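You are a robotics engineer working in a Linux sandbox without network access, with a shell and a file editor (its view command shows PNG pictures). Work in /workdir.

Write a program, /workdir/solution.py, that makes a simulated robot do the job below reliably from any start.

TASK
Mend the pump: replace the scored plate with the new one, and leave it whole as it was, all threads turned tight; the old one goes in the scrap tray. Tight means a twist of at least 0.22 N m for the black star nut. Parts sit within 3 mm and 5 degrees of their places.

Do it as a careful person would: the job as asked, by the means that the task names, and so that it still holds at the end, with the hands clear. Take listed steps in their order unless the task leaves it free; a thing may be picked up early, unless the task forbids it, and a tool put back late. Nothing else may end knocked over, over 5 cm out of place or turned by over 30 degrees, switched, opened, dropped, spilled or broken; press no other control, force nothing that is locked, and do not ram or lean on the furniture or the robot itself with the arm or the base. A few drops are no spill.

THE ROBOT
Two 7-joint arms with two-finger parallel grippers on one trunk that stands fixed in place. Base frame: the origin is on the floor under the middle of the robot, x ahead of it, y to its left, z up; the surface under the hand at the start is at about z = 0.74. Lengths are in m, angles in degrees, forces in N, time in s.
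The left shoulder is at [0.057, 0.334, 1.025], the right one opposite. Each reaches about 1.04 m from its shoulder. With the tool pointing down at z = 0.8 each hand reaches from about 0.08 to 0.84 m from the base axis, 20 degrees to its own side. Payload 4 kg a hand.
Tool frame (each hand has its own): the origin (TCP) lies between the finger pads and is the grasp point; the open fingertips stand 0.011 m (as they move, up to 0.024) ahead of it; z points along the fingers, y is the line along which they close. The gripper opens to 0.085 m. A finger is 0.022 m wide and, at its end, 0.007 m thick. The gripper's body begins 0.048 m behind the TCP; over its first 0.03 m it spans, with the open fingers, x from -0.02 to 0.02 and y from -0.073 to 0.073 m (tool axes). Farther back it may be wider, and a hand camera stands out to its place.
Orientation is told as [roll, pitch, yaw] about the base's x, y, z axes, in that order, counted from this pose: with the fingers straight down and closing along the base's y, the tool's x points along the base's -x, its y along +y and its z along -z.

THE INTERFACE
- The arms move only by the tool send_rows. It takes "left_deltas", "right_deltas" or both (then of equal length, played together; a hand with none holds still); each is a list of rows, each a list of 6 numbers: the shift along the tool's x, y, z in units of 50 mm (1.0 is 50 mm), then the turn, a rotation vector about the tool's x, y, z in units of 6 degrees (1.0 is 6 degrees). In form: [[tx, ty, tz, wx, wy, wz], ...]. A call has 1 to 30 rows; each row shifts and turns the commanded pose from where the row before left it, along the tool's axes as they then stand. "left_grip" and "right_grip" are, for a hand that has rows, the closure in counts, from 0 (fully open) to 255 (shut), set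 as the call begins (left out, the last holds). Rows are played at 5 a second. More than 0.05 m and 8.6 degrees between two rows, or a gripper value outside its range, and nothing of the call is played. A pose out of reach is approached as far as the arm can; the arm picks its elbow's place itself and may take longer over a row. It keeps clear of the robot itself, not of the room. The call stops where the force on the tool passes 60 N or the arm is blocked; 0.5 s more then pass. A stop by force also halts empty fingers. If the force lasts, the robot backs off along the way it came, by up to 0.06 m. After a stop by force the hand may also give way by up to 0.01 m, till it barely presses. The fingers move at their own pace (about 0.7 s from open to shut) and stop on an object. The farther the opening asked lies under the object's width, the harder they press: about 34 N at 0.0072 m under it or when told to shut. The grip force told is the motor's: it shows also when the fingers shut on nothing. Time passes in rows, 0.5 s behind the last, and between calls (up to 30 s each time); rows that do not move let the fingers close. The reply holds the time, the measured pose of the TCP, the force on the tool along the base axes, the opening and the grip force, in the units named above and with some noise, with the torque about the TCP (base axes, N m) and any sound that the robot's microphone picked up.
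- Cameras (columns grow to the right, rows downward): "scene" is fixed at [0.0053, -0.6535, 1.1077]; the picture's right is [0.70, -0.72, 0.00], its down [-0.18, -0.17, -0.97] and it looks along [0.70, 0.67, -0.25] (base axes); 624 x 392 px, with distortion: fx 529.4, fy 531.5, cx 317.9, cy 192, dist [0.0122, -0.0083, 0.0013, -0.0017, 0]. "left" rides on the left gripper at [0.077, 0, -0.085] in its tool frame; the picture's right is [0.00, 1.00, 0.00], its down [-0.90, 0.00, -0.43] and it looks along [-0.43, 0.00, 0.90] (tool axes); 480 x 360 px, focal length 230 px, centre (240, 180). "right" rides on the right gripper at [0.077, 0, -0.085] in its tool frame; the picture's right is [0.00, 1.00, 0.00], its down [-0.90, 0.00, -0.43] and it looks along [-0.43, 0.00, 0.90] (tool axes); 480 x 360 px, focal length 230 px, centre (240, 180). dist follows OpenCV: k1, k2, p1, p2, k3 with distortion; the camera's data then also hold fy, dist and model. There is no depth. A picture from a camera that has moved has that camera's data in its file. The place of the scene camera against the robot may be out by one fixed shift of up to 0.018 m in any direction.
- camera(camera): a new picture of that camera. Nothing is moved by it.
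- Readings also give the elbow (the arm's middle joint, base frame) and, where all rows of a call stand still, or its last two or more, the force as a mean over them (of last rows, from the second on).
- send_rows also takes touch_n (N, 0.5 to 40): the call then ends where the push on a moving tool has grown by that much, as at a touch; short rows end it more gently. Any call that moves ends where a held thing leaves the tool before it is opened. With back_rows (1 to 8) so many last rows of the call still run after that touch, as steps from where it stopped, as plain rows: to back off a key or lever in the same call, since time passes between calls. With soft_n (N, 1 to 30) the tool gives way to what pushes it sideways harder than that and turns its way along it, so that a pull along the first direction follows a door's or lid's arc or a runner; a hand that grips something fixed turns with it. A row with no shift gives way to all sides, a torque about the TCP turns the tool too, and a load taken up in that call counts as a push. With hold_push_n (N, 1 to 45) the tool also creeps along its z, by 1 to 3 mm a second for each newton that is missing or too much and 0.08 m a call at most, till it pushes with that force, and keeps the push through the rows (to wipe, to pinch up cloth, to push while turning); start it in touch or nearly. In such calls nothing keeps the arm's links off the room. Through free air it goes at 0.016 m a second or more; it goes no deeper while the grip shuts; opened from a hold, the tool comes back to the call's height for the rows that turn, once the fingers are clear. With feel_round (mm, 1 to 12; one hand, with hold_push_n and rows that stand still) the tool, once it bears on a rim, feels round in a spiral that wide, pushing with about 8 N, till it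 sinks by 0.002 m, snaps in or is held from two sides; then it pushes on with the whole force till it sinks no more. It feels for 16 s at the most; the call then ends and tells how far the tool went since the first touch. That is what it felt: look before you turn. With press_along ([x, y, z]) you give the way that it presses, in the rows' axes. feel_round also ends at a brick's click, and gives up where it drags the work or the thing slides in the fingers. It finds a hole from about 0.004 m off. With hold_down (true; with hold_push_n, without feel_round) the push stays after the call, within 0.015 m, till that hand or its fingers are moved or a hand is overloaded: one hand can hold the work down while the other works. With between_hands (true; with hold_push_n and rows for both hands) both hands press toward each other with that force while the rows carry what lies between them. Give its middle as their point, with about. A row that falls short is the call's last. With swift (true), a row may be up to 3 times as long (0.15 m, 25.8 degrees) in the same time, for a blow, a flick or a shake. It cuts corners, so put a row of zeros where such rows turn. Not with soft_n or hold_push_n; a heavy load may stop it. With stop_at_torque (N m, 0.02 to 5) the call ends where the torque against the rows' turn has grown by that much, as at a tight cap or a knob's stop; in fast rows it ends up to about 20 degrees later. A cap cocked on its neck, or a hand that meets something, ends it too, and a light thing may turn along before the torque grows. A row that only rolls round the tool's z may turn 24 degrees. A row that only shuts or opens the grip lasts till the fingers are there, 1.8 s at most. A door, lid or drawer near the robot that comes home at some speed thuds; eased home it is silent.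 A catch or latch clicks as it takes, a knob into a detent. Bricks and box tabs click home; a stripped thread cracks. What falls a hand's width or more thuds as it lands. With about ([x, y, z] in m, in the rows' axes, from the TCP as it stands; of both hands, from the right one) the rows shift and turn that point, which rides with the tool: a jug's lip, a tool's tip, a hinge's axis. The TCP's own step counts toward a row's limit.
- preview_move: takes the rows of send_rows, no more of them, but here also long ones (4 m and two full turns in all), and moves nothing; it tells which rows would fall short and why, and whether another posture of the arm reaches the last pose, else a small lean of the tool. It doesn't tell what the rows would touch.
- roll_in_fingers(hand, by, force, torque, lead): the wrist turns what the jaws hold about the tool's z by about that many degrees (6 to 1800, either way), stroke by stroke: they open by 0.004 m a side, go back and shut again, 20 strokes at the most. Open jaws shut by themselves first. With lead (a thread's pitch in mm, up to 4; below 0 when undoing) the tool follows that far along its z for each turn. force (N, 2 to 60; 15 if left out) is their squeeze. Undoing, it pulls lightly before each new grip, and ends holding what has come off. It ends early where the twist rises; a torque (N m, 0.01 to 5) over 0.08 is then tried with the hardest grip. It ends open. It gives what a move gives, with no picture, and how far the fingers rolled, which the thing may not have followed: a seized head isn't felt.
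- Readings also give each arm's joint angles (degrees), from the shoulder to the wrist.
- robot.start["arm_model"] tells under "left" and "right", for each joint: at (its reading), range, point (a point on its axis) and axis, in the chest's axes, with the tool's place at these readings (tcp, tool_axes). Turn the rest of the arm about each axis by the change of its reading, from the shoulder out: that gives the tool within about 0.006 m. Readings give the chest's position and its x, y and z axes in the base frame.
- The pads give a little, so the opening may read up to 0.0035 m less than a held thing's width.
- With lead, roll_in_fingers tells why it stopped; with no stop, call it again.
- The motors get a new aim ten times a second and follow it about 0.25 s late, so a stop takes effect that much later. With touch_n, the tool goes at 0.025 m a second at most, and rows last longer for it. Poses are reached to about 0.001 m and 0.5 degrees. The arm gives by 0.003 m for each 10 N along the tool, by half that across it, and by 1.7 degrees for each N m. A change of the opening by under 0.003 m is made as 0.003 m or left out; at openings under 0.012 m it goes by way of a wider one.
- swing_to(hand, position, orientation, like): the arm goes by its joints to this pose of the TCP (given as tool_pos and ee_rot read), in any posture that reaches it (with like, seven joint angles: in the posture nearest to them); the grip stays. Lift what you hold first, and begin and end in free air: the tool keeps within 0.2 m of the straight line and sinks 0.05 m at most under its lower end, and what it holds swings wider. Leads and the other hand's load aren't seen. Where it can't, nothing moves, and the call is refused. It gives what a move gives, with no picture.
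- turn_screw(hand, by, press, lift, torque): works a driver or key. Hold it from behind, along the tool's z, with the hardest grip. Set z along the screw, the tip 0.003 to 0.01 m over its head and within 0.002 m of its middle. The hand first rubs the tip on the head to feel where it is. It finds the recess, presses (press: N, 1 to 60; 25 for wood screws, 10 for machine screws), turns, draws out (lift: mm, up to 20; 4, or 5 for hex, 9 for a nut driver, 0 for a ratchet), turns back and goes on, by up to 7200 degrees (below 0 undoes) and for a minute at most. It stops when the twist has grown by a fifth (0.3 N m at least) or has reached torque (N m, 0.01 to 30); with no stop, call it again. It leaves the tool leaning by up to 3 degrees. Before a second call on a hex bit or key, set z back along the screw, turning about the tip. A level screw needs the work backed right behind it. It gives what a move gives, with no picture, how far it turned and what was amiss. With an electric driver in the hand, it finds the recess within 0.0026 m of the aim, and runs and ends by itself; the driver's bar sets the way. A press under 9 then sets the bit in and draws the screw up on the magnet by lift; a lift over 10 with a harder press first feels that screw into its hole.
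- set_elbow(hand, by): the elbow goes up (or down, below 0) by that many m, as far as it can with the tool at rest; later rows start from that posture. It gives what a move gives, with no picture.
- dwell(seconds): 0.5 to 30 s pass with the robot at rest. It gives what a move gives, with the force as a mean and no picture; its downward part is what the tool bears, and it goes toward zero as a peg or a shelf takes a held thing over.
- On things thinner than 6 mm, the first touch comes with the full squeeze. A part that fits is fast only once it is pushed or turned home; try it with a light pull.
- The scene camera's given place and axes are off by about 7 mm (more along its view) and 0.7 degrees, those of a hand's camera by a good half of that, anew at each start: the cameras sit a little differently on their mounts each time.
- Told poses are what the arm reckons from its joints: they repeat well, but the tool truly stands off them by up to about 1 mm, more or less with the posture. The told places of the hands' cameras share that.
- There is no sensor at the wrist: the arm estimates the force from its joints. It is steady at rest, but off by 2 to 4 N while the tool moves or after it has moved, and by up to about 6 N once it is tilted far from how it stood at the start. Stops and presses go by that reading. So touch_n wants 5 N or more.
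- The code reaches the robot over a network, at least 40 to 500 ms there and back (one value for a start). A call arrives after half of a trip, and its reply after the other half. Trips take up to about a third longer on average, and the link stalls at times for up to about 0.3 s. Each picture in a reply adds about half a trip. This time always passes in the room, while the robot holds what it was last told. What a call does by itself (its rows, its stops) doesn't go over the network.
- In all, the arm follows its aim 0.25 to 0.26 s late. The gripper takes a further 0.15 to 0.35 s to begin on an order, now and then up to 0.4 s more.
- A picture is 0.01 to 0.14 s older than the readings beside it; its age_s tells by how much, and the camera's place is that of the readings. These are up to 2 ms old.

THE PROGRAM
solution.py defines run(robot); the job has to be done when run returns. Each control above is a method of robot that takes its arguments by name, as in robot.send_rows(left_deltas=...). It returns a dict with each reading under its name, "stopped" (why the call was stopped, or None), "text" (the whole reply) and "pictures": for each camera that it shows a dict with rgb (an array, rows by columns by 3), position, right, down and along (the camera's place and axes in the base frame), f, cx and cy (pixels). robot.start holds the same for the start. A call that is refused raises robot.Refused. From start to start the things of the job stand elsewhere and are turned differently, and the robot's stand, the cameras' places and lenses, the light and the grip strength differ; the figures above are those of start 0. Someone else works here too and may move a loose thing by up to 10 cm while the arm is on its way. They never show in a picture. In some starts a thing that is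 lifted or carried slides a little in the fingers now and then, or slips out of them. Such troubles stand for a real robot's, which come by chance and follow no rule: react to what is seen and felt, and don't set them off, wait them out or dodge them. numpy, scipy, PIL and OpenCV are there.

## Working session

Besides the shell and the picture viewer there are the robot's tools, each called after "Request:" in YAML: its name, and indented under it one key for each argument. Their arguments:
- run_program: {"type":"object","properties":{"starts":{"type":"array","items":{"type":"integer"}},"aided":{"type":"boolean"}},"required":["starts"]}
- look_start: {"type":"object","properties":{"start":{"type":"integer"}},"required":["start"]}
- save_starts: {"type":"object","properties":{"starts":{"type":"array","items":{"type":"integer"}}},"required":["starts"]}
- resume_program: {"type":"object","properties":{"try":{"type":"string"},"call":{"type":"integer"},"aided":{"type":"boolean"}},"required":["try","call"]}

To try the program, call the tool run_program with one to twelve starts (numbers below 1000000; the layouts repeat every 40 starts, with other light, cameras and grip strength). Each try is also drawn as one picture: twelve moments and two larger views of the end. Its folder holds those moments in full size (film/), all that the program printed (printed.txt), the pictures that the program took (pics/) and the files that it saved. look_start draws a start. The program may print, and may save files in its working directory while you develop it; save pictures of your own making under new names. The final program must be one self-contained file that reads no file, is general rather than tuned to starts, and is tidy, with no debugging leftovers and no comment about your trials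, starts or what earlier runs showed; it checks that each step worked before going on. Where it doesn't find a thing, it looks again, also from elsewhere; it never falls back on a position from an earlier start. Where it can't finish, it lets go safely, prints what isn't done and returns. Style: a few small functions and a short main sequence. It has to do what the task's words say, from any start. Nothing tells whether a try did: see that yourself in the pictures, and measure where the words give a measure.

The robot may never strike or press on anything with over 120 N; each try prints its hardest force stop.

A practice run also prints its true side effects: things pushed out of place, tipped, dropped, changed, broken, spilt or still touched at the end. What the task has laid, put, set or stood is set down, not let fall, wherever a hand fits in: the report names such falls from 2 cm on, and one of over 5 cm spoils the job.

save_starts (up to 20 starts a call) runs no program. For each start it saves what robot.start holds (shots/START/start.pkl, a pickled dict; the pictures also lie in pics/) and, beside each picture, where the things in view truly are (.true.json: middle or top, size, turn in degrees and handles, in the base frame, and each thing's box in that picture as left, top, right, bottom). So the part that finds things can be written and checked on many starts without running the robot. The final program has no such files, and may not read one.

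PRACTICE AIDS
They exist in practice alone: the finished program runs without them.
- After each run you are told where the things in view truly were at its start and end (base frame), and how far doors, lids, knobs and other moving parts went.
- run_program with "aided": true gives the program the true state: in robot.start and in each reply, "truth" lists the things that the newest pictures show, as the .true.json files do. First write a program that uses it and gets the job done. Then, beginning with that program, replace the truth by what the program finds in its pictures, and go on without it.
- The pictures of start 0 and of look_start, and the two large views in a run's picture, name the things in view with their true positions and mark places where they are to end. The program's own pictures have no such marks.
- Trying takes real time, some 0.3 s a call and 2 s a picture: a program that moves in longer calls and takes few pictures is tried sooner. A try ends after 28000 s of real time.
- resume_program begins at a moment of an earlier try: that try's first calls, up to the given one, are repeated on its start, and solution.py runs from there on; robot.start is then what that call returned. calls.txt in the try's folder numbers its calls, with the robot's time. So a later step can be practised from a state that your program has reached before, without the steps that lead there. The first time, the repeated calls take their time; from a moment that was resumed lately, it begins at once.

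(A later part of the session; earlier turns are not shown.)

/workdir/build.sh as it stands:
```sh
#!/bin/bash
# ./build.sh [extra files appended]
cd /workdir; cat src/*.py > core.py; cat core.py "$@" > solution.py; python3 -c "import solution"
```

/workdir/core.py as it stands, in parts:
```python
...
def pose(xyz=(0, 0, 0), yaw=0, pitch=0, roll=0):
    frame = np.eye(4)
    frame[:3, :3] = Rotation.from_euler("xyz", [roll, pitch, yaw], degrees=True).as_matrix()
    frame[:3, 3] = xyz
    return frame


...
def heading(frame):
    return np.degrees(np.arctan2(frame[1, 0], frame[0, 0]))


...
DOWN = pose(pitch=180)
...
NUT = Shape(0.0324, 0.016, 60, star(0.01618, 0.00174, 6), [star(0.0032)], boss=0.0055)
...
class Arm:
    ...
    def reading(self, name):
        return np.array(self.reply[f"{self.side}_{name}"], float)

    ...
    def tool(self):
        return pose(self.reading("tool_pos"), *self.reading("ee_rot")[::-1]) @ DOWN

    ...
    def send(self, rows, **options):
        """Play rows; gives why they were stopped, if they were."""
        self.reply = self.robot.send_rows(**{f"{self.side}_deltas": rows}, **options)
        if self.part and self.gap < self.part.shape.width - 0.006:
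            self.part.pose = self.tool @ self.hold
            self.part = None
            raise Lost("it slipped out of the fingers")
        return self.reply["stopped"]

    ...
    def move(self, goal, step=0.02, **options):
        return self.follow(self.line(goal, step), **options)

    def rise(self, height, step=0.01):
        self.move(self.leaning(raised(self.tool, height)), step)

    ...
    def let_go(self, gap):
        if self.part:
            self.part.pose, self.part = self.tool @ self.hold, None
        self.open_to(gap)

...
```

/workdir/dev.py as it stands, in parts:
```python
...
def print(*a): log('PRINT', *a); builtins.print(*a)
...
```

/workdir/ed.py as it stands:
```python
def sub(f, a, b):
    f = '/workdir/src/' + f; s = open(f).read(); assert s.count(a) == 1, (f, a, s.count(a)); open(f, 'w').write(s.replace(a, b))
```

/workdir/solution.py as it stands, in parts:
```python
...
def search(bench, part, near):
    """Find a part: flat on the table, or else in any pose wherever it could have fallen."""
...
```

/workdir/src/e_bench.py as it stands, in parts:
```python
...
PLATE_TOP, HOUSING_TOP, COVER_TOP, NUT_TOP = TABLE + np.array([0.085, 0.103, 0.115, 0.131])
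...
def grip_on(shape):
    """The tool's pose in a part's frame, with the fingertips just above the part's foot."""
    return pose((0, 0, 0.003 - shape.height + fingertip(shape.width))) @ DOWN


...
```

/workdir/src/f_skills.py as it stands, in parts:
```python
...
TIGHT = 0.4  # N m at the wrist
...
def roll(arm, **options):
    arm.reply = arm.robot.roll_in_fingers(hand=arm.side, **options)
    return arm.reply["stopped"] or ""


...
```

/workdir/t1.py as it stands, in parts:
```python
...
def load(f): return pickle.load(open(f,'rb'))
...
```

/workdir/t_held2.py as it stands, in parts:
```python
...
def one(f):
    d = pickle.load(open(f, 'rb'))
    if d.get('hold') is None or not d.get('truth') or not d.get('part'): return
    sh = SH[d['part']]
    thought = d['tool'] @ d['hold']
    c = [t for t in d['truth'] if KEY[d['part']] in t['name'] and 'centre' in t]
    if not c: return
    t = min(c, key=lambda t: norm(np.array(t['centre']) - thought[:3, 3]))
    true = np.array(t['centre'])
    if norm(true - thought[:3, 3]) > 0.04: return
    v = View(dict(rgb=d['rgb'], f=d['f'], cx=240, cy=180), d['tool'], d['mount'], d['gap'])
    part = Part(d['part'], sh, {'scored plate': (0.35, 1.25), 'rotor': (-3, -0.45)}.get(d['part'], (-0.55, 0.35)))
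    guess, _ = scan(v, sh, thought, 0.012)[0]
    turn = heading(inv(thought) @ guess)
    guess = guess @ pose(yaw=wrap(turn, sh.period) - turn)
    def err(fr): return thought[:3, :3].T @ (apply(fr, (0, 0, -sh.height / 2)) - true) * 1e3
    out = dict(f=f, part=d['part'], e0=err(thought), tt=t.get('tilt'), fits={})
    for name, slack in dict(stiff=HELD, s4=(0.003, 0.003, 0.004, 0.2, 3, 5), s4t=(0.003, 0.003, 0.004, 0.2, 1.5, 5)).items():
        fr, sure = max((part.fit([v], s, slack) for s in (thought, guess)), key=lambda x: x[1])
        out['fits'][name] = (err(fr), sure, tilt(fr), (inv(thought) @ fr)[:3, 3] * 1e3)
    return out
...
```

```bash
cd /workdir && grep -c "DEV WRAPPER" solution.py; grep -h "CAUGHT" runs/039_*/log.txt | sed -e 's/.*CAUGHT \(True\|False\).*/\1/' | sort | uniq -c; python3 - <<'E'
import re, glob, numpy as np
np.set_printoptions(suppress=True, precision=1, linewidth=200)
rows=[]
for f in sorted(glob.glob('/workdir/runs/039_*/log.txt')):
    L=open(f).read().split('\n')
    for i,l in enumerate(L):
        if re.search(r'\] +start_thread ',l):
            z=lambda s: float(re.search(r'z([\d.]+) xy',s).group(1))
            F=lambda s: np.array(re.search(r' F\[([^\]]*)\]',s).group(1).split(),float)
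            blk=L[i:i+14]
            try:
                ca=[s for s in blk if 'comes_away' in s][0]; pu=[s for s in blk if 'PULLED' in s][0]; res=[s for s in blk if 'CAUGHT' in s][0]
            except IndexError:
                print('ODD',f,*[s[:150] for s in blk[:5]],sep='\n'); continue
            inj=[s for s in L[max(0,i-8):i] if 'INJECT' in s]
            ab=[float(re.search(r'above ([-\d.]+)',s).group(1)) for s in L[max(0,i-6):i] if 'lower above' in s]
            fr=any('feel_round' in s for s in L[max(0,i-4):i])
            rl=[s for s in L[i:i+16] if '> roll' in s]
            rows.append((f[14:-8], l.split(']')[0], 'True' in res, z(l), z(ca)-z(l), z(pu)-z(ca), F(ca), F(pu), bool(inj), ab[-1] if ab else -1, fr, z(rl[0]) if rl else 0))
ok=[r for r in rows if r[2]]
for k,n in ((3,'z0'),(4,'turn dz'),(5,'pull dz'),(9,'above'),(11,'z after roll')):
    v=np.array([r[k] for r in ok]); print(n, np.percentile(v,[0,5,50,95,100]))
print('F turn', np.percentile([r[6] for r in ok],[0,50,100],axis=0).T, '\nF pull', np.percentile([r[7] for r in ok],[0,50,100],axis=0).T)
for r in rows:
    if not r[2] or r[4]>-0.15 or r[5]>1.5 or r[10]: print(*[round(x,1) if isinstance(x,float) else x for x in r])
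E
```

```text
0
      1 False
    107 True
ODD
/workdir/runs/039_start11/log.txt
[1710 c600]  start_thread left z885.5 xy[640.6  70.1] rot[ 0.3  0.3 59.8] F[-0.2 -0.6  1.7] gap33.5 q7 89
[1719 c602]   !! start_thread Lost('it slipped out of the fingers')
[1719 c602]  PRINT Looking for the star nut again: it slipped out of the fingers.
[1722 c603]    ** FORCE STOP 1
[1722 c603]    * send_rows {} {'stopped': 'stopped in row 5 (left hand): the arm was blocked; the commanded pose is now the measured one', 'stopped in
z0 [883.3 884.1 885.6 887.4 889. ]
turn dz [-8.2 -7.1 -1.9 -1.1 -0.7]
pull dz [0.  0.  0.  0.1 0.2]
above [ 4.6  4.8  7.5 10.4 12.1]
z after roll [878.  878.8 881.3 884.1 885.2]
F turn [[-12.3  -1.9  16.3]
 [ -6.2  -0.6   6.2]
 [  3.2   5.8   8.3]] 
F pull [[ -6.8   2.7  16.5]
 [ -7.2   0.4   8.4]
 [-15.7  -9.4  -5.7]]
039_start11 [1020 c349 True 886.3 -6.4 0.1 [-12.3   0.8   8.3] [-6.8 -2.2 -7.3] True 7.7 True 883.8
039_start11 [1196 c413 True 886.5 -1.0 0.0 [-0.4 -0.5  5.1] [ 4.7 -2.9 -9.7] False 7.7 True 881.0
039_start11 [1370 c476 True 885.7 -6.2 0.0 [-0.8 -1.7  8.2] [ 3.6 -4.8 -7. ] True 7.6 True 881.1
039_start12 [427 c125 True 884.6 -1.3 0.0 [-1.9  0.   6.1] [ 3.2  1.7 -9.6] False 7.7 True 883.7
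039_start12 [618 c188 True 885.4 -1.5 0.1 [3.3 5.  5.8] [ 6.7  6.6 -9.4] False 7.5 True 881.0
039_start12 [808 c250 True 884.6 -1.4 0.0 [-4.6 -5.4  6.1] [-0.4 -4.3 -8.6] True 7.5 True 883.4
039_start12 [1259 c407 True 885.5 -1.9 0.1 [4.6 3.8 6.9] [ 9.6  6.6 -9.4] True 9.8 True 881.2
039_start12 [1447 c468 True 885.3 -1.6 0.1 [0.9 1.1 5.7] [ 6.   3.4 -9.6] False 7.4 True 880.2
039_start12 [1647 c531 True 884.5 -1.5 0.1 [-1.   0.   5.3] [ 4.1  1.7 -9.4] True 9.8 True 879.2
039_start12 [1826 c593 True 886.0 -1.9 0.0 [-1.7  0.3  5.4] [ 3.4  2.6 -9.5] False 7.5 True 879.4
039_start12 [2123 c717 True 884.9 -1.2 0.0 [10.1 -1.4  7.1] [13.2  0.7 -8.5] False 7.3 True 878.6
039_start16 [391 c101 True 885.0 -2.2 0.0 [-2.6  1.3  7.3] [ 2.2  3.5 -8. ] False 8.2 True 880.5
039_start16 [758 c226 True 885.6 -2.0 0.0 [0.4 0.6 4.4] [  5.9   2.9 -10.2] True 8.3 True 879.3
039_start16 [1125 c351 True 885.0 -2.3 0.2 [1.6 0.7 4.8] [  7.6   4.9 -10.3] True 8.5 True 879.7
039_start16 [1492 c475 True 884.7 -1.9 0.0 [0.8 2.9 6.7] [ 7.1  6.5 -8.7] True 8.5 True 880.3
039_start16 [1858 c598 True 885.3 -1.3 0.0 [-8.  -6.2  5.2] [-1.6 -2.5 -9.8] True 8.5 True 883.3
039_start23 [695 c227 False 888.5 0.0 6.2 [ 1.1 -0.2  6.2] [ 1.1 -0.9  0.6] True 7.0 False 0
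039_start23 [1750 c636 True 885.4 -1.6 0.0 [-3.7  2.8  5.7] [-0.3  3.9 -7.7] True 7.4 True 884.5
039_start25 [367 c101 True 885.4 -1.9 0.1 [-0.1 -1.2  4.4] [  4.    1.4 -10.3] False 8.4 True 881.3
039_start25 [540 c164 True 885.2 -1.6 0.0 [-3.1 -1.3  6.1] [ 3.2  0.4 -9.8] False 8.3 True 880.9
039_start25 [1042 c349 True 885.4 -2.5 0.0 [-1.9  3.3  5.5] [ 3.7  4.9 -8.4] True 8.3 True 880.6
039_start25 [1215 c411 True 885.2 -1.7 0.0 [-4.8 -2.2  5.4] [ -1.2   0.8 -15.5] False 8.6 True 880.0
039_start25 [1393 c473 True 885.5 -1.5 0.1 [-11.5  -5.2   4.1] [ -6.4  -3.5 -10.2] True 8.5 True 882.3
039_start25 [1566 c536 True 885.2 -2.6 0.1 [-5.3 -1.9  6.5] [ -0.7   0.6 -11.3] False 8.6 True 881.0
039_start25 [1749 c599 True 885.9 -2.0 0.1 [ 4.  -1.6  5. ] [  9.9   1.5 -10.2] True 8.4 True 878.5
039_start27 [640 c236 True 884.6 -1.3 0.1 [-5.5  2.   5.6] [-0.5  4.5 -9.7] False 7.8 True 879.8
039_start27 [826 c297 True 885.0 -1.5 0.0 [6.3 2.1 8.2] [10.   5.6 -7.7] False 7.8 True 878.7
039_start27 [1172 c422 True 885.2 -1.4 0.0 [-4.8 -1.3  5.2] [  2.2   1.2 -10.8] False 8.2 True 883.6
039_start27 [1354 c486 True 884.6 -1.9 0.0 [1.8 0.1 5.6] [ 7.4  1.2 -9.8] True 10.3 True 879.0
039_start27 [1540 c548 True 884.9 -2.1 0.0 [-2.5 -0.7  7.5] [ 3.   1.6 -7. ] False 7.5 True 879.5
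039_start27 [1837 c676 True 883.8 -1.8 0.0 [-0.8 -1.8  5.5] [ 4.1  0.8 -9.3] False 7.6 True 879.5
039_start27 [2023 c739 True 885.6 -1.7 0.0 [5.  1.2 6.3] [10.   4.3 -8.4] False 7.8 True 878.0
039_start27 [2203 c802 True 885.2 -1.7 0.0 [-8.6  2.4  3.2] [ -3.2   5.  -10.7] True 10.4 True 882.8
039_start30 [1055 c354 True 885.8 -1.6 0.1 [0.3 2.1 4.3] [  4.2   3.5 -10.3] True 7.9 True 882.5
039_start30 [1403 c481 True 885.7 -1.6 0.0 [-10.9  -3.2   6.1] [-5.  -0.6 -9.4] True 7.8 True 883.1
039_start30 [1750 c608 True 885.5 -1.8 0.1 [3.9 3.7 4.2] [ 8.4  5.  -9.4] True 7.6 True 881.5
039_start33 [1094 c364 True 885.4 -7.0 0.0 [2.4 0.1 7.5] [ 6.8 -2.2 -6.9] True 9.3 True 880.1
039_start33 [1809 c621 True 885.3 -7.2 0.1 [-3.9  2.9  7.1] [ -1.7   1.2 -12.3] True 9.5 True 878.5
039_start36 [1080 c355 True 885.7 -6.7 0.1 [-6.1 -2.   4.4] [ -0.6  -4.1 -10.7] True 7.8 True 882.2
039_start36 [1446 c479 True 885.1 -6.3 0.1 [-9.9 -4.   6.7] [-3.9 -7.2 -9.7] True 8.0 True 881.9
039_start36 [1802 c603 True 885.2 -6.5 0.0 [ 2.9 -2.9  4.5] [  7.5  -4.3 -11.4] True 7.8 True 880.4
039_start4 [742 c228 True 886.2 -1.4 0.1 [-5.2  0.7  5.5] [-2.9  1.8 -8.5] True 7.5 True 883.8
039_start4 [1811 c607 True 886.0 -1.7 0.1 [2.3 6.2 4.6] [ 6.2  8.4 -8.9] True 7.5 True 882.3
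039_start7 [449 c104 True 883.6 -2.0 0.0 [-1.3 -2.6  7. ] [ 3.9 -0.7 -9.6] False 10.0 True 880.1
039_start7 [676 c169 True 885.2 -2.0 0.1 [-5.2 -1.9  5.6] [ -1.1  -1.1 -12.7] False 12.1 True 880.6
039_start7 [893 c232 True 884.0 -1.1 0.0 [5.7 5.8 7.4] [11.4  8.4 -7.8] True 9.4 True 880.0
039_start7 [1222 c337 True 883.3 -0.7 0.1 [10.2  1.1  5.3] [14.7  3.9 -8.8] False 9.5 True 880.2
039_start7 [1464 c401 True 883.5 -1.6 0.0 [16.3  2.8  5.5] [16.5  3.6 -8.7] True 9.6 True 879.7
039_start7 [1678 c464 True 886.2 -1.7 0.1 [-4.2 -3.7  7.4] [ -1.   -2.3 -14.4] False 11.7 True 880.2
039_start7 [1924 c530 True 884.1 -1.9 0.1 [-3.3  3.4  6.2] [ 1.9  6.4 -8.2] True 12.1 True 880.4
039_start7 [2149 c595 True 886.1 -2.0 0.0 [8.6 3.3 7.7] [12.9  6.1 -7.8] False 11.7 True 879.6
039_start7 [2372 c659 True 884.1 -1.2 0.1 [9.7 3.9 7. ] [15.3  6.1 -7.7] True 11.9 True 880.1
039_start9 [386 c99 True 884.8 -1.1 0.1 [-8.5  3.4  6.2] [-2.9  5.4 -8.6] False 8.3 True 882.8
039_start9 [573 c161 True 885.6 -1.7 0.0 [-3.2 -0.6  6.9] [ 1.7  1.9 -8.8] False 8.3 True 884.2
039_start9 [942 c286 True 885.9 -1.3 0.0 [-2.1  0.   7.2] [ 0.9  1.6 -9. ] False 8.1 True 884.4
039_start9 [1127 c349 True 885.3 -1.1 0.0 [ 1.9 -1.3  6.1] [ 7.8  0.8 -8.7] True 8.1 True 881.2
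039_start9 [1315 c411 True 884.4 -0.9 0.1 [-3.8  1.1  5.3] [  1.4   2.8 -10.3] False 8.0 True 884.2
039_start9 [1683 c536 True 885.7 -1.1 0.0 [-2.9  1.9  4.7] [  1.7   4.1 -11. ] False 8.0 True 885.2
```

```bash
cd /workdir && for s in 7 9 25 27 4; do echo == $s; grep -h -A8 "look_in_hand" runs/039_start$s/log.txt | grep "look_in_hand\|lower above\|INJECT" | sed -e 's/^\[[0-9]* c[0-9]*\] *//; s/\[ */[/g; s/  */ /g' | awk '/look_in_hand/{if(l)print l; l=$0; next}{l=l" | "$0}END{print l}' | grep -v "above -\?[0-3]\.\|INJECT" | cut -c1-150 | head -5; done; echo; grep -h -B7 -A6 "slipped out" runs/039_start11/log.txt | sed -e 's/\[ */[/g; s/  */ /g' | cut -c1-210; for s in 7 12 27; do grep -h -B2 "PRINT.*slipped" runs/039_start$s/log.txt | sed -e 's/\[ */[/g; s/  */ /g'| cut -c1-150; done
```

```text
== 7
> look_in_hand v15 [1.55, 1.56] gap 32.9 [-2.1 -0. -7.8] y-0.2 t0.2 | > lower above 10.0 off [0.8 -0.2] yaw 0.0 F [1.1 -0.1 1.3]
> look_in_hand v23 [1.76, 1.74] gap 32.9 [-0.7 -0.1 -9.2] y0.5 t0.2 | > lower above 12.1 off [0.5 0.3] yaw -0.0 F [-0.5 -0.5 0.2]
> look_in_hand v44 [1.71, 1.71] gap 32.9 [-0.6 0. -8.7] y-0.5 t0.3 | > lower above 9.5 off [1. -0.6] yaw 0.2 F [2.5 -1.3 -0.1]
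> look_in_hand v60 [1.73, 1.72] gap 33.6 [0.8 0. -10.3] y0.1 t1.1 | > lower above 11.7 off [0.5 0.9] yaw -0.1 F [0.9 0.4 -0.1]
> look_in_hand v76 [1.66, 1.67] gap 32.9 [-1. 0. -10.] y0.1 t0.4 | > lower above 11.7 off [1. 0.2] yaw -0.2 F [0.7 -0.1 1.1]
== 9
> look_in_hand v15 [1.49, 1.49] gap 32.9 [0. -0.1 -9.6] y-0.4 t0.0 | > lower above 8.3 off [0.7 -0.1] yaw 0.1 F [-1.3 -1. 2.8]
> look_in_hand v23 [1.66, 1.68] gap 32.9 [0.9 -0.1 -10.2] y0.0 t0.7 | > lower above 8.3 off [0.3 0.3] yaw -0.1 F [-2.1 -1.3 2.8]
> look_in_hand v39 [1.62, 1.62] gap 32.9 [0.7 -0.1 -10.9] y-0.2 t0.2 | > lower above 8.1 off [0.5 0.5] yaw -0.1 F [-0.3 -0.3 3. ]
> look_in_hand v55 [1.66, 1.66] gap 33.6 [0.6 -0.1 -9.2] y-0.2 t0.5 | > lower above 8.0 off [-0.1 -0.1] yaw -0.1 F [-1.7 -0.5 2.4]
> look_in_hand v71 [1.6, 1.6] gap 32.9 [0.8 -0.1 -10.6] y0.2 t0.4 | > lower above 8.0 off [-0.3 0.5] yaw -0.4 F [-2. -1.8 2.9]
== 25
> look_in_hand v15 [1.6, 1.6] gap 32.7 [-1.2 -0. -9.1] y-0.2 t0.3 | > lower above 8.4 off [0.3 1. ] yaw 0.1 F [-0.5 -1.2 0.3]
> look_in_hand v23 [1.66, 1.64] gap 32.7 [-1.9 -0. -9.4] y0.5 t0.5 | > lower above 8.3 off [0.1 0.5] yaw -0.2 F [-1.6 -1.8 1.2]
> look_in_hand v39 [1.73, 1.62] gap 32.7 [-0.3 -0. -9.7] y-0.0 t0.4 | > lower above 5.9 off [-0.5 -0.9] yaw -0.2 F [-0.9 -0.6 -1.3]
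> look_in_hand v55 [1.67, 1.68] gap 33.6 [-0.1 -0.1 -9.1] y0.2 t0.4 | > lower above 8.6 off [0.3 0.6] yaw -0.0 F [-0.5 -2.3 -0.2]
> look_in_hand v71 [1.72, 1.72] gap 32.7 [-0.5 -0.1 -8.8] y0.2 t0.7 | > lower above 8.6 off [0.3 0.8] yaw -0.3 F [-0.3 -1.6 -0.8]
== 27
> look_in_hand v15 [1.71, 1.72] gap 32.8 [-0.8 0. -9.7] y-0.6 t0.7 | > lower above 7.7 off [0.3 -0.1] yaw 0.3 F [0.3 0.8 -2.8]
> look_in_hand v42 [1.93, 1.93] gap 33.6 [-0.1 0. -9.4] y0.1 t0.2 | > lower above 7.8 off [0.1 -0.1] yaw -0.2 F [-1.1 -0.8 2.5]
> look_in_hand v50 [1.83, 1.83] gap 32.8 [-0.7 0. -9.1] y-0.0 t0.3 | > lower above 7.8 off [0. -0.3] yaw -0.1 F [-0.1 -0.1 0.1]
> look_in_hand v66 [1.88, 1.86] gap 33.6 [-1.3 -0. -9.4] y-0.6 t0.1 | > lower above 8.2 off [0.1 -0.4] yaw -0.1 F [-2. 0.1 -0.5]
> look_in_hand v82 [1.85, 1.85] gap 32.8 [-0.8 -0.1 -9.4] y0.2 t0.1 | > lower above 7.5 off [0.1 0.1] yaw 0.4 F [-1.6 0.1 0.1]
== 4
> look_in_hand v15 [1.38, 1.4] gap 32.8 [1.1 -0.1 -9.8] y-0.6 t0.2 | > lower above 7.0 off [0.3 0.2] yaw 0.0 F [-0.8 -0.8 1.5]
> look_in_hand v23 [1.47, 1.47] gap 33.5 [0.6 -0.1 -9.9] y-0.5 t0.3 | > lower above 7.0 off [1.1 -0.1] yaw -0.3 F [-0.6 -0.3 0.4]
> look_in_hand v39 [1.4, 1.4] gap 33.3 [0.6 -0. -10.3] y-0.3 t0.3 | > lower above 4.9 off [0.1 -0.8] yaw 0.0 F [-1.1 0.1 0.7]
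> look_in_hand v55 [1.38, 1.33] gap 32.8 [0.7 -0. -8.8] y-0.4 t0.5 | > lower above 4.6 off [0.3 -0.7] yaw 0.0 F [-0.3 -0.1 0.3]
> look_in_hand v71 [1.41, 1.39] gap 33.5 [1.2 -0. -10. ] y0.2 t0.4 | > lower above 4.9 off [0.3 -1. ] yaw -0.1 F [-0.5 -1. 0.5]

[1691 c592] > pick gap 33.5
[1695 c595] > look_in_hand v79 [1.55, 1.55] gap 33.5 [-0. -0. -9.3] y0.1 t0.6
[1695 c595] INJECT [2.8 1. 0. ]
[1700 c599] * send_rows {'touch_n': 6} {'stopped': "stopped in row 3 (left hand): the force on the tool changed by as much as was asked; the commanded pose now lies on the row's line, as far along as the tool g
[1700 c599] > lower above 7.8 off [0.1 0.1] yaw -0.1 F [-0.2 -0.5 1.1]
[1710 c600] * send_rows {'hold_push_n': 10, 'feel_round': 2.5} {'stopped': 'stopped in row 5 (left hand): it sank and bears again, or is held from two sides; the commanded pose is now the measured one', 'the le
[1710 c600] start_thread left z885.5 xy[640.6 70.1] rot[0.3 0.3 59.8] F[-0.2 -0.6 1.7] gap33.5 q7 89
[1719 c602] !! start_thread Lost('it slipped out of the fingers')
[1719 c602] PRINT Looking for the star nut again: it slipped out of the fingers.
[1722 c603] ** FORCE STOP 1
[1722 c603] * send_rows {} {'stopped': 'stopped in row 5 (left hand): the arm was blocked; the commanded pose is now the measured one', 'stopped in row 5 (left hand)': 'the arm was blocked; the commanded pose i
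[1722 c603] search star nut
[1722 c604] * send_rows {} {'stopped': 'stopped in row 1 (left hand): the held thing left the tool; the commanded pose is now the measured one', 'stopped in row 1 (left hand)': 'the held thing left the tool; th
[1728 c609] > strangers v80 []
[1732 c613] > strangers v81 []
[1043 c266] * send_rows {} {'stopped': 'stopped in row 18 (right hand): the held thing left the tool; the commanded pose is now the measured one', 'st
[1043 c266] !! travel Lost('it slipped out of the fingers')
[1043 c266] PRINT Looking for the star nut again: it slipped out of the fingers.
[1990 c648] * send_rows {} {'stopped': 'stopped in row 8 (right hand): the held thing left the tool; the commanded pose is now the measured one', 'sto
[1990 c648] !! travel Lost('it slipped out of the fingers')
[1990 c648] PRINT Looking for the star nut again: it slipped out of the fingers.
[440 c125] * send_rows {} {'stopped': 'stopped in row 7 (right hand): the held thing left the tool; the commanded pose is now the measured one', 'stop
[440 c125] !! travel Lost('it slipped out of the fingers')
[440 c125] PRINT Looking for the star nut again: it slipped out of the fingers.
--
[1701 c603] * send_rows {} {'stopped': 'stopped in row 10 (right hand): the held thing left the tool; the commanded pose is now the measured one', 'st
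[1701 c603] !! travel Lost('it slipped out of the fingers')
[1701 c603] PRINT Looking for the star nut again: it slipped out of the fingers.
```

```bash
cd /workdir && sed -i "s/for r in ('017'.*'031')/for r in sys.argv[1:]/" t_held2.py && sed -i "s/dict(stiff=HELD,/dict(stiff=(0.003, 0.003, 0.001, 0.2, 3, 5), s2=(0.003, 0.003, 0.002, 0.2, 3, 5),/" t_held2.py && cp held.pkl held_old.pkl && OMP_NUM_THREADS=1 OPENBLAS_NUM_THREADS=1 python3 t_held2.py 039 && python3 - <<'E'
import pickle, numpy as np
np.set_printoptions(suppress=True, precision=1, linewidth=200, sign=' ')
R=pickle.load(open('/workdir/held.pkl','rb'))
for s in sorted({r['f'].split('/')[1] for r in R}):
    rs=[r for r in R if r['f'].split('/')[1]==s and abs(r['e0']).max()<2.6]
    print(s[4:],len(rs),'plan',np.mean([r['e0'] for r in rs],0), *[f"{k} {np.mean([r['fits'][k][0] for r in rs],0)} s{np.mean([r['fits'][k][1] for r in rs]):.2f} t{np.mean([r['fits'][k][2] for r in rs]):.1f}" for k in ('stiff','s2','s4')])
E
```

```text
1056
224
start11 18 plan [-0.6 -0.2  0.6] stiff [-0.6 -0.3  0.1] s1.67 t0.4 s2 [-0.3 -0.4 -0.1] s1.68 t0.5 s4 [-0.3 -0.4 -0.3] s1.68 t0.6
start12 20 plan [ 0.5 -0.1 -0.1] stiff [ 0.2  0.  -0. ] s1.68 t0.5 s2 [ 0.1  0.   0. ] s1.70 t0.5 s4 [ 0.1  0.   0.1] s1.70 t0.5
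start16 17 plan [ 0.1 -0.3 -0. ] stiff [ 0.2 -0.3 -0.4] s1.60 t0.3 s2 [ 0.4 -0.3 -0.6] s1.61 t0.2 s4 [ 0.5 -0.3 -0.7] s1.61 t0.3
start23 20 plan [ 0.3  0.1  0.3] stiff [ 0.4  0.1 -0.1] s1.50 t0.6 s2 [ 0.6  0.1 -0.3] s1.49 t0.5 s4 [ 0.6  0.1 -0.4] s1.50 t0.4
start25 18 plan [ 0.3  0.   0.2] stiff [ 0.3 -0.1 -0.1] s1.65 t0.4 s2 [ 0.4 -0.1 -0.3] s1.66 t0.4 s4 [ 0.4 -0.1 -0.3] s1.66 t0.4
start27 19 plan [ 0.2  0.1  0.2] stiff [ 0.1  0.1  0.2] s1.86 t0.4 s2 [ 0.1  0.1  0.2] s1.87 t0.4 s4 [ 0.1  0.1  0.2] s1.87 t0.4
start30 17 plan [ 0.2  0.6  0.2] stiff [ 0.2  0.6  0.1] s1.68 t0.5 s2 [ 0.2  0.6  0.1] s1.68 t0.5 s4 [ 0.2  0.6  0.1] s1.67 t0.5
start33 18 plan [ 0.3  0.1  0.2] stiff [ 0.1  0.1  0.1] s1.73 t0.5 s2 [ 0.2  0.1  0. ] s1.72 t0.5 s4 [ 0.2  0.1  0. ] s1.72 t0.5
start36 18 plan [ 0.6  0.2 -0.6] stiff [ 0.6  0.1 -0.6] s1.47 t0.7 s2 [ 0.7  0.1 -0.6] s1.47 t0.6 s4 [ 0.7  0.1 -0.6] s1.47 t0.6
start4 18 plan [ 0.2  0.5  0.5] stiff [ 0.5  0.5  0.2] s1.47 t0.6 s2 [ 0.6  0.4  0.1] s1.47 t0.5 s4 [ 0.7  0.4  0. ] s1.48 t0.4
start7 16 plan [ 0.8  1.1  0.9] stiff [ 0.7  1.1  1.1] s1.76 t0.4 s2 [ 0.6  1.1  1.1] s1.77 t0.4 s4 [ 0.6  1.1  1.1] s1.76 t0.3
start9 18 plan [ 0.9 -0.5 -0. ] stiff [ 1.3 -0.6 -0.5] s1.60 t0.4 s2 [ 1.5 -0.6 -0.8] s1.61 t0.3 s4 [ 1.6 -0.6 -0.9] s1.61 t0.3
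```

```bash
cd /workdir; grep -A9 "c101\] *start_thread" runs/039_start16/log.txt | sed -e 's/\[ */[/g; s/  */ /g' | cut -c1-170; grep -h "> roll" runs/039_start16/log.txt | sed -e 's/\[ */[/g; s/  */ /g' | cut -c1-120 | head -8; grep -h measure_pump runs/039_*/log.txt | cut -c1-90; sed -n 100,110p runs/039_start16/calls.txt
cat > x_sink.py <<'E'


def run(robot):
    np.set_printoptions(suppress=True, precision=1, linewidth=250)
    arm = Arm(robot, 'left' if robot.start['left_finger_gap'] < 0.05 else 'right')
    def show(tag):
        print(tag, arm.reply['clock'], arm.tool[:3, 3] * 1e3, arm.reading('ee_rot'), 'F', arm.reading('wrist_force'), 'gap', round(arm.gap * 1e3, 1), str(arm.reply['stopped'])[:50], arm.reply.get('fingers rolled'))
    show('start'); xy = arm.tool[:2, 3]
    arm.let_go(0.048); show('open')
    arm.send([[0.0] * 6] * 3); show('still')
    arm.move(pose((*xy, NUT_TOP + 0.0055), heading(arm.tool @ DOWN)) @ grip_on(NUT)); show('moved')
    arm.send([[0.0] * 6] * 3); show('still')
    for by in (300, 1800, 1800, 1800, 1800):
        roll(arm, by=by, lead=1, force=20, torque=TIGHT); show('roll')
E
./build.sh x_sink.py
```

```text
[391 c101] start_thread right z885.0 xy[639.9 -79.6] rot[0.1 0.4 -59.2] F[0.4 2.4 -0.3] gap32.4 q7 89
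[397 c102] comes_away z882.8 xy[639.6 -79.7] rot[0. -0.1 155.2] F[-2.6 1.3 7.3] gap33.6 q7 -42
[399 c103] PULLED z882.8 xy[639.6 -79.7] rot[0.1 -0.1 155.1] F[2.2 3.5 -8. ] gap33.6 q7 -43
[400 c104] > start_thread CAUGHT True z882.8 xy[639.6 -79.7] rot[0. -0.1 155.1] F[-2.1 1.5 5. ] gap33.6 q7 -43
[426 c107] * roll_in_fingers {'hand': 'right', 'by': 300, 'lead': 1, 'force': 20, 'torque': 0.4} {'fingers rolled': 300.0, 'strokes': 3}
[426 c107] > roll z880.5 xy[640. -79.5] rot[0.3 0.2 34.7] F[-0.3 1.2 -0.3] gap50.0 q7 -154
[440 c111] * set_elbow {'hand': 'right', 'by': np.float64(0.15700000000000003)} {}
[450 c118] > look right star nut True v17 [640. -80.4 875. ] y-55.0 t0.0 inv0 sure [0.49, 0.88, 1.1, 1.1, 1.72, 1.72, 1.74, 1.76] err[-0. -0.4 -1. ]
[450 c118] handle star nut right None
[458 c125] > look right star nut True v19 [640.2 -80.2 874.9] y-55.2 t0.0 inv0 sure [1.67, 1.77, 1.68, 1.67, 1.67, 1.77, 1.68, 1.67] err[0.2 -0.2 -1.1]
[168 c67] > roll z881.5 xy[640.1 -79.5] rot[-0.3 -0.2 11.1] F[0.3 1. -0.4] gap49.2 q7 154
[243 c68] > roll z884.9 xy[639.6 -79.8] rot[0.1 -0.3 21.2] F[-0.3 0.5 0.2] gap48.4 q7 162
[316 c69] > roll z888.0 xy[639.7 -80. ] rot[0.1 0.6 21.3] F[0.5 1. -0.9] gap48.4 q7 162
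[336 c70] > roll z893.5 xy[639.4 -79.6] rot[0.1 0.5 21.4] F[1.1 -0.1 0. ] gap32.0 q7 162
[426 c107] > roll z880.5 xy[640. -79.5] rot[0.3 0.2 34.7] F[-0.3 1.2 -0.3] gap50.0 q7 -154
[525 c133] > roll z891.7 xy[639.6 -79.5] rot[0.1 -0.4 14.8] F[-1. 0.8 -1. ] gap32.8 q7 155
[605 c169] > roll z879.2 xy[639.8 -79.6] rot[0.5 -0.2 34.7] F[1.3 0.1 0. ] gap48.0 q7 -154
[705 c195] > roll z891.3 xy[639.7 -79.4] rot[-0.4 0.3 18.6] F[-0.5 0.3 0. ] gap33.6 q7 159
[38 c31] > measure_pump left [640.   19.7 871. ] y-90.1 t0.0 [1.7, 1.8]
[42 c31] > measure_pump left [640.  -29.3 870.6] y-90.0 t0.0 [1.58, 1.75]
[46 c31] > measure_pump left [639.9 -29.3 870.6] y-89.9 t0.0 [1.7, 1.56]
[45 c33] > measure_pump right [690.  -29.6 871.2] y-89.9 t0.0 [1.55, 1.72]
[39 c31] > measure_pump left [640.4 -28.9 871.3] y-89.9 t0.0 [1.5, 1.72]
[41 c31] > measure_pump left [639.8 -29.7 870.1] y-90.0 t0.0 [1.58, 1.79]
[47 c33] > measure_pump right [690.4 -80.4 870.8] y-90.1 t0.0 [1.77, 1.68]
[42 c31] > measure_pump left [640.   20.6 870.5] y-90.0 t0.0 [1.58, 1.82]
[43 c31] > measure_pump left [640.2 121.1 869.8] y-90.0 t0.0 [1.71, 1.77]
[50 c32] > measure_pump right [690.2 -29.8 871.7] y-90.0 t0.0 [1.42, 1.77]
[49 c32] > measure_pump left [639.8 -29.  869.8] y-89.9 t0.0 [1.52, 1.77]
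[46 c31] > measure_pump left [640.  -29.7 870.7] y-90.0 t0.0 [1.69, 1.82]
100 382.3 s send_rows
101 391.1 s send_rows
102 397.4 s send_rows
103 399.4 s send_rows
104 400.4 s send_rows
105 402.1 s send_rows
106 403.1 s send_rows
107 425.7 s roll_in_fingers
108 432.5 s send_rows
109 437.7 s send_rows
110 439.3 s send_rows
```

Request:
resume_program:
  try: "039_start16"
  call: 104

```text
start 16: the program ran to its end; ended at 607 s after 9 calls; force stops 0; side effects: none; picture: runs/040_start16/film.png
truly, at the start (base frame, m): new plate middle [0.644, 0.113, 0.745], turned 37.0 degrees; blue rotor middle [0.64, -0.013, 0.834], turned -90.0 degrees; blue rotor middle [0.64, -0.047, 0.834], turned -45.0 degrees; steel rotor housing middle [0.64, -0.03, 0.834], turned -90.0 degrees; clear pump cover middle [0.64, -0.03, 0.849], turned -90.0 degrees; black star nut middle [0.64, 0.02, 0.863], turned -90.0 degrees; black star nut middle [0.64, -0.08, 0.863], turned -90.0 degrees; scored plate middle [0.64, -0.03, 0.82], turned -90.0 degrees; pump scrap top [0.579, -0.315, 0.744], turned -74.0 degrees; scrap tray middle [0.579, -0.315, 0.755], turned -74.0 degrees
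truly, at the end (base frame, m): new plate middle [0.644, 0.113, 0.745], turned 37.0 degrees; blue rotor middle [0.64, -0.013, 0.834], turned -90.0 degrees; blue rotor middle [0.64, -0.047, 0.834], turned -45.0 degrees; steel rotor housing middle [0.64, -0.03, 0.834], turned -90.0 degrees; clear pump cover middle [0.64, -0.03, 0.849], turned -90.0 degrees; black star nut middle [0.64, 0.02, 0.863], turned -90.0 degrees; black star nut middle [0.64, -0.08, 0.863], turned -143.0 degrees; scored plate middle [0.64, -0.03, 0.82], turned -90.0 degrees; pump scrap top [0.579, -0.315, 0.744], turned -74.0 degrees; batter pump leaflet middle [0.901, -0.038, 0.873], turned -88.0 degrees; scrap tray middle [0.579, -0.315, 0.755], turned -74.0 degrees
start 400.4 [639.5 -79.7 882.8] [  0.   -0.1 155.1] F [-2.1  1.5  5. ] gap 33.6 None None
open 402.1 [639.5 -79.7 882.8] [  0.   -0.1 155.1] F [-0.9  1.9  0.9] gap 48.0 None None
still 403.5 [639.5 -79.7 882.8] [  0.   -0.1 155.1] F [-0.9  1.9  0.9] gap 48.0 None None
moved 404.5 [639.6 -79.8 882.1] [  0.   -0.1 155.1] F [-1.3  1.1  0.8] gap 48.0 None None
still 405.9 [639.6 -79.9 882.1] [  0.   -0.1 155.1] F [-1.3  1.1  0.8] gap 48.0 None None
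roll 428.3 [639.6 -79.8 881.6] [ 0.3  0.2 34.6] F [ 1.6  0.9 -0.4] gap 50.0 None 300.0
roll 489.9 [640.4 -79.2 879.1] [ 0.3  0.  24.2] F [ 0.6  0.2 -0.5] gap 50.0 None 730.0
roll 551.8 [639.5 -79.6 878. ] [ 0.2 -0.1 23.9] F [ 1.3 -0.1 -2.1] gap 50.0 None 720.0
roll 593.9 [639.  -79.3 878.3] [  0.    0.4 148.6] F [0.2 0.6 0.2] gap 49.2 the twist at the wrist rose to the torque asked fo 271.0
roll 607.1 [639.1 -79.3 878.4] [  0.    0.4 146.3] F [-0.7  0.8  0.2] gap 48.0 the twist at the wrist rose to the torque asked fo 1.0
```

```bash
cd /workdir && ./build.sh
```

```text
(no output)
```

```bash
cd /workdir && python3 - <<'E'
from ed import sub
import glob, os
sub('f_skills.py', """    arm.let_go(0.048)
    arm.move(pose(nut.home""", """    arm.let_go(0.048)
    arm.rise(0.008)
    arm.move(pose(nut.home""")
f = [os.path.basename(p) for p in glob.glob('src/*.py') if 'it slipped out' in open(p).read()][0]
sub(f, """            self.part.pose = self.tool @ self.hold
            self.part = None
            raise Lost""", """            self.let_go(self.part.shape.width + 0.006)
            raise Lost""")
E
./build.sh dev.py && diff old/solution_run034.py core.py
```

```text
131c131
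< HELD = (0.003, 0.003, 0.001, 0.2, 3, 5)
---
> HELD = (0.003, 0.003, 0.004, 0.2, 3, 5)
419,420c419
<             self.part.pose = self.tool @ self.hold
<             self.part = None
---
>             self.let_go(self.part.shape.width + 0.006)
536a536
>     tight: bool = True       # a nut that has not been left loose
559c559
<                 and (self.shape is NUT or abs(turn) < 5))
---
>                 and (self.tight if self.shape is NUT else abs(turn) < 5))
961a962,971
> def comes_away(arm, pull):
>     """Whether what the jaws grip follows a short pull; if not, the hand goes back."""
>     grip, pulled = arm.tool, raised(arm.tool, pull)
>     arm.follow([grip, pulled], still=5)
>     if (arm.tool - grip)[2, 3] > 0.003:
>         return True
>     arm.follow([pulled, grip])
>     return False
> 
> 
966,968c976
<         grip, pulled = arm.tool, raised(arm.tool, 0.005)
<         arm.follow([grip, pulled], still=5)
<         if (arm.tool - grip)[2, 3] > 0.003:
---
>         if comes_away(arm, 0.005):
970d977
<         arm.follow([pulled, grip])
975,977c982,995
< def tighten(arm):
<     """Screw a nut down, and try it a second time; tells whether the twist rose to the mark."""
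<     arm.part, reached = None, 0
---
> def start_thread(arm):
>     """Press the held nut on its stud, turn it back and then on; tells whether it has caught."""
>     nut, back = arm.tool @ arm.hold, 80 + 50 * arm.sign  # as the wrist's range allows
>     turns = np.r_[0:back:8, back:back - 180:-8]
>     arm.follow([nut @ pose(yaw=turn) @ inv(arm.hold) for turn in turns], hold_push_n=6)
>     return not comes_away(arm, 0.011)  # half of this only takes the push off
> 
> 
> def tighten(arm, nut):
>     """Screw a started nut down with a fresh grip on its axis, and try it a second time."""
>     arm.let_go(0.048)
>     arm.rise(0.008)
>     arm.move(pose(nut.home[:3, 3] + [0, 0, 0.0055], heading(arm.tool @ DOWN)) @ grip_on(NUT))
>     reached = 0
980a999
>     nut.tight = reached > 0
982d1000
<     return reached > 0
1111c1129
<     if above > allowed:
---
>     if above > allowed or part.shape is NUT and not start_thread(arm):
1114d1131
<     tight = True
1116c1133
<         tight = tighten(arm)
---
>         tighten(arm, part)
1121,1122d1137
<     if part.seated() and not tight:
<         raise Failed("a star nut did not get tight")
```

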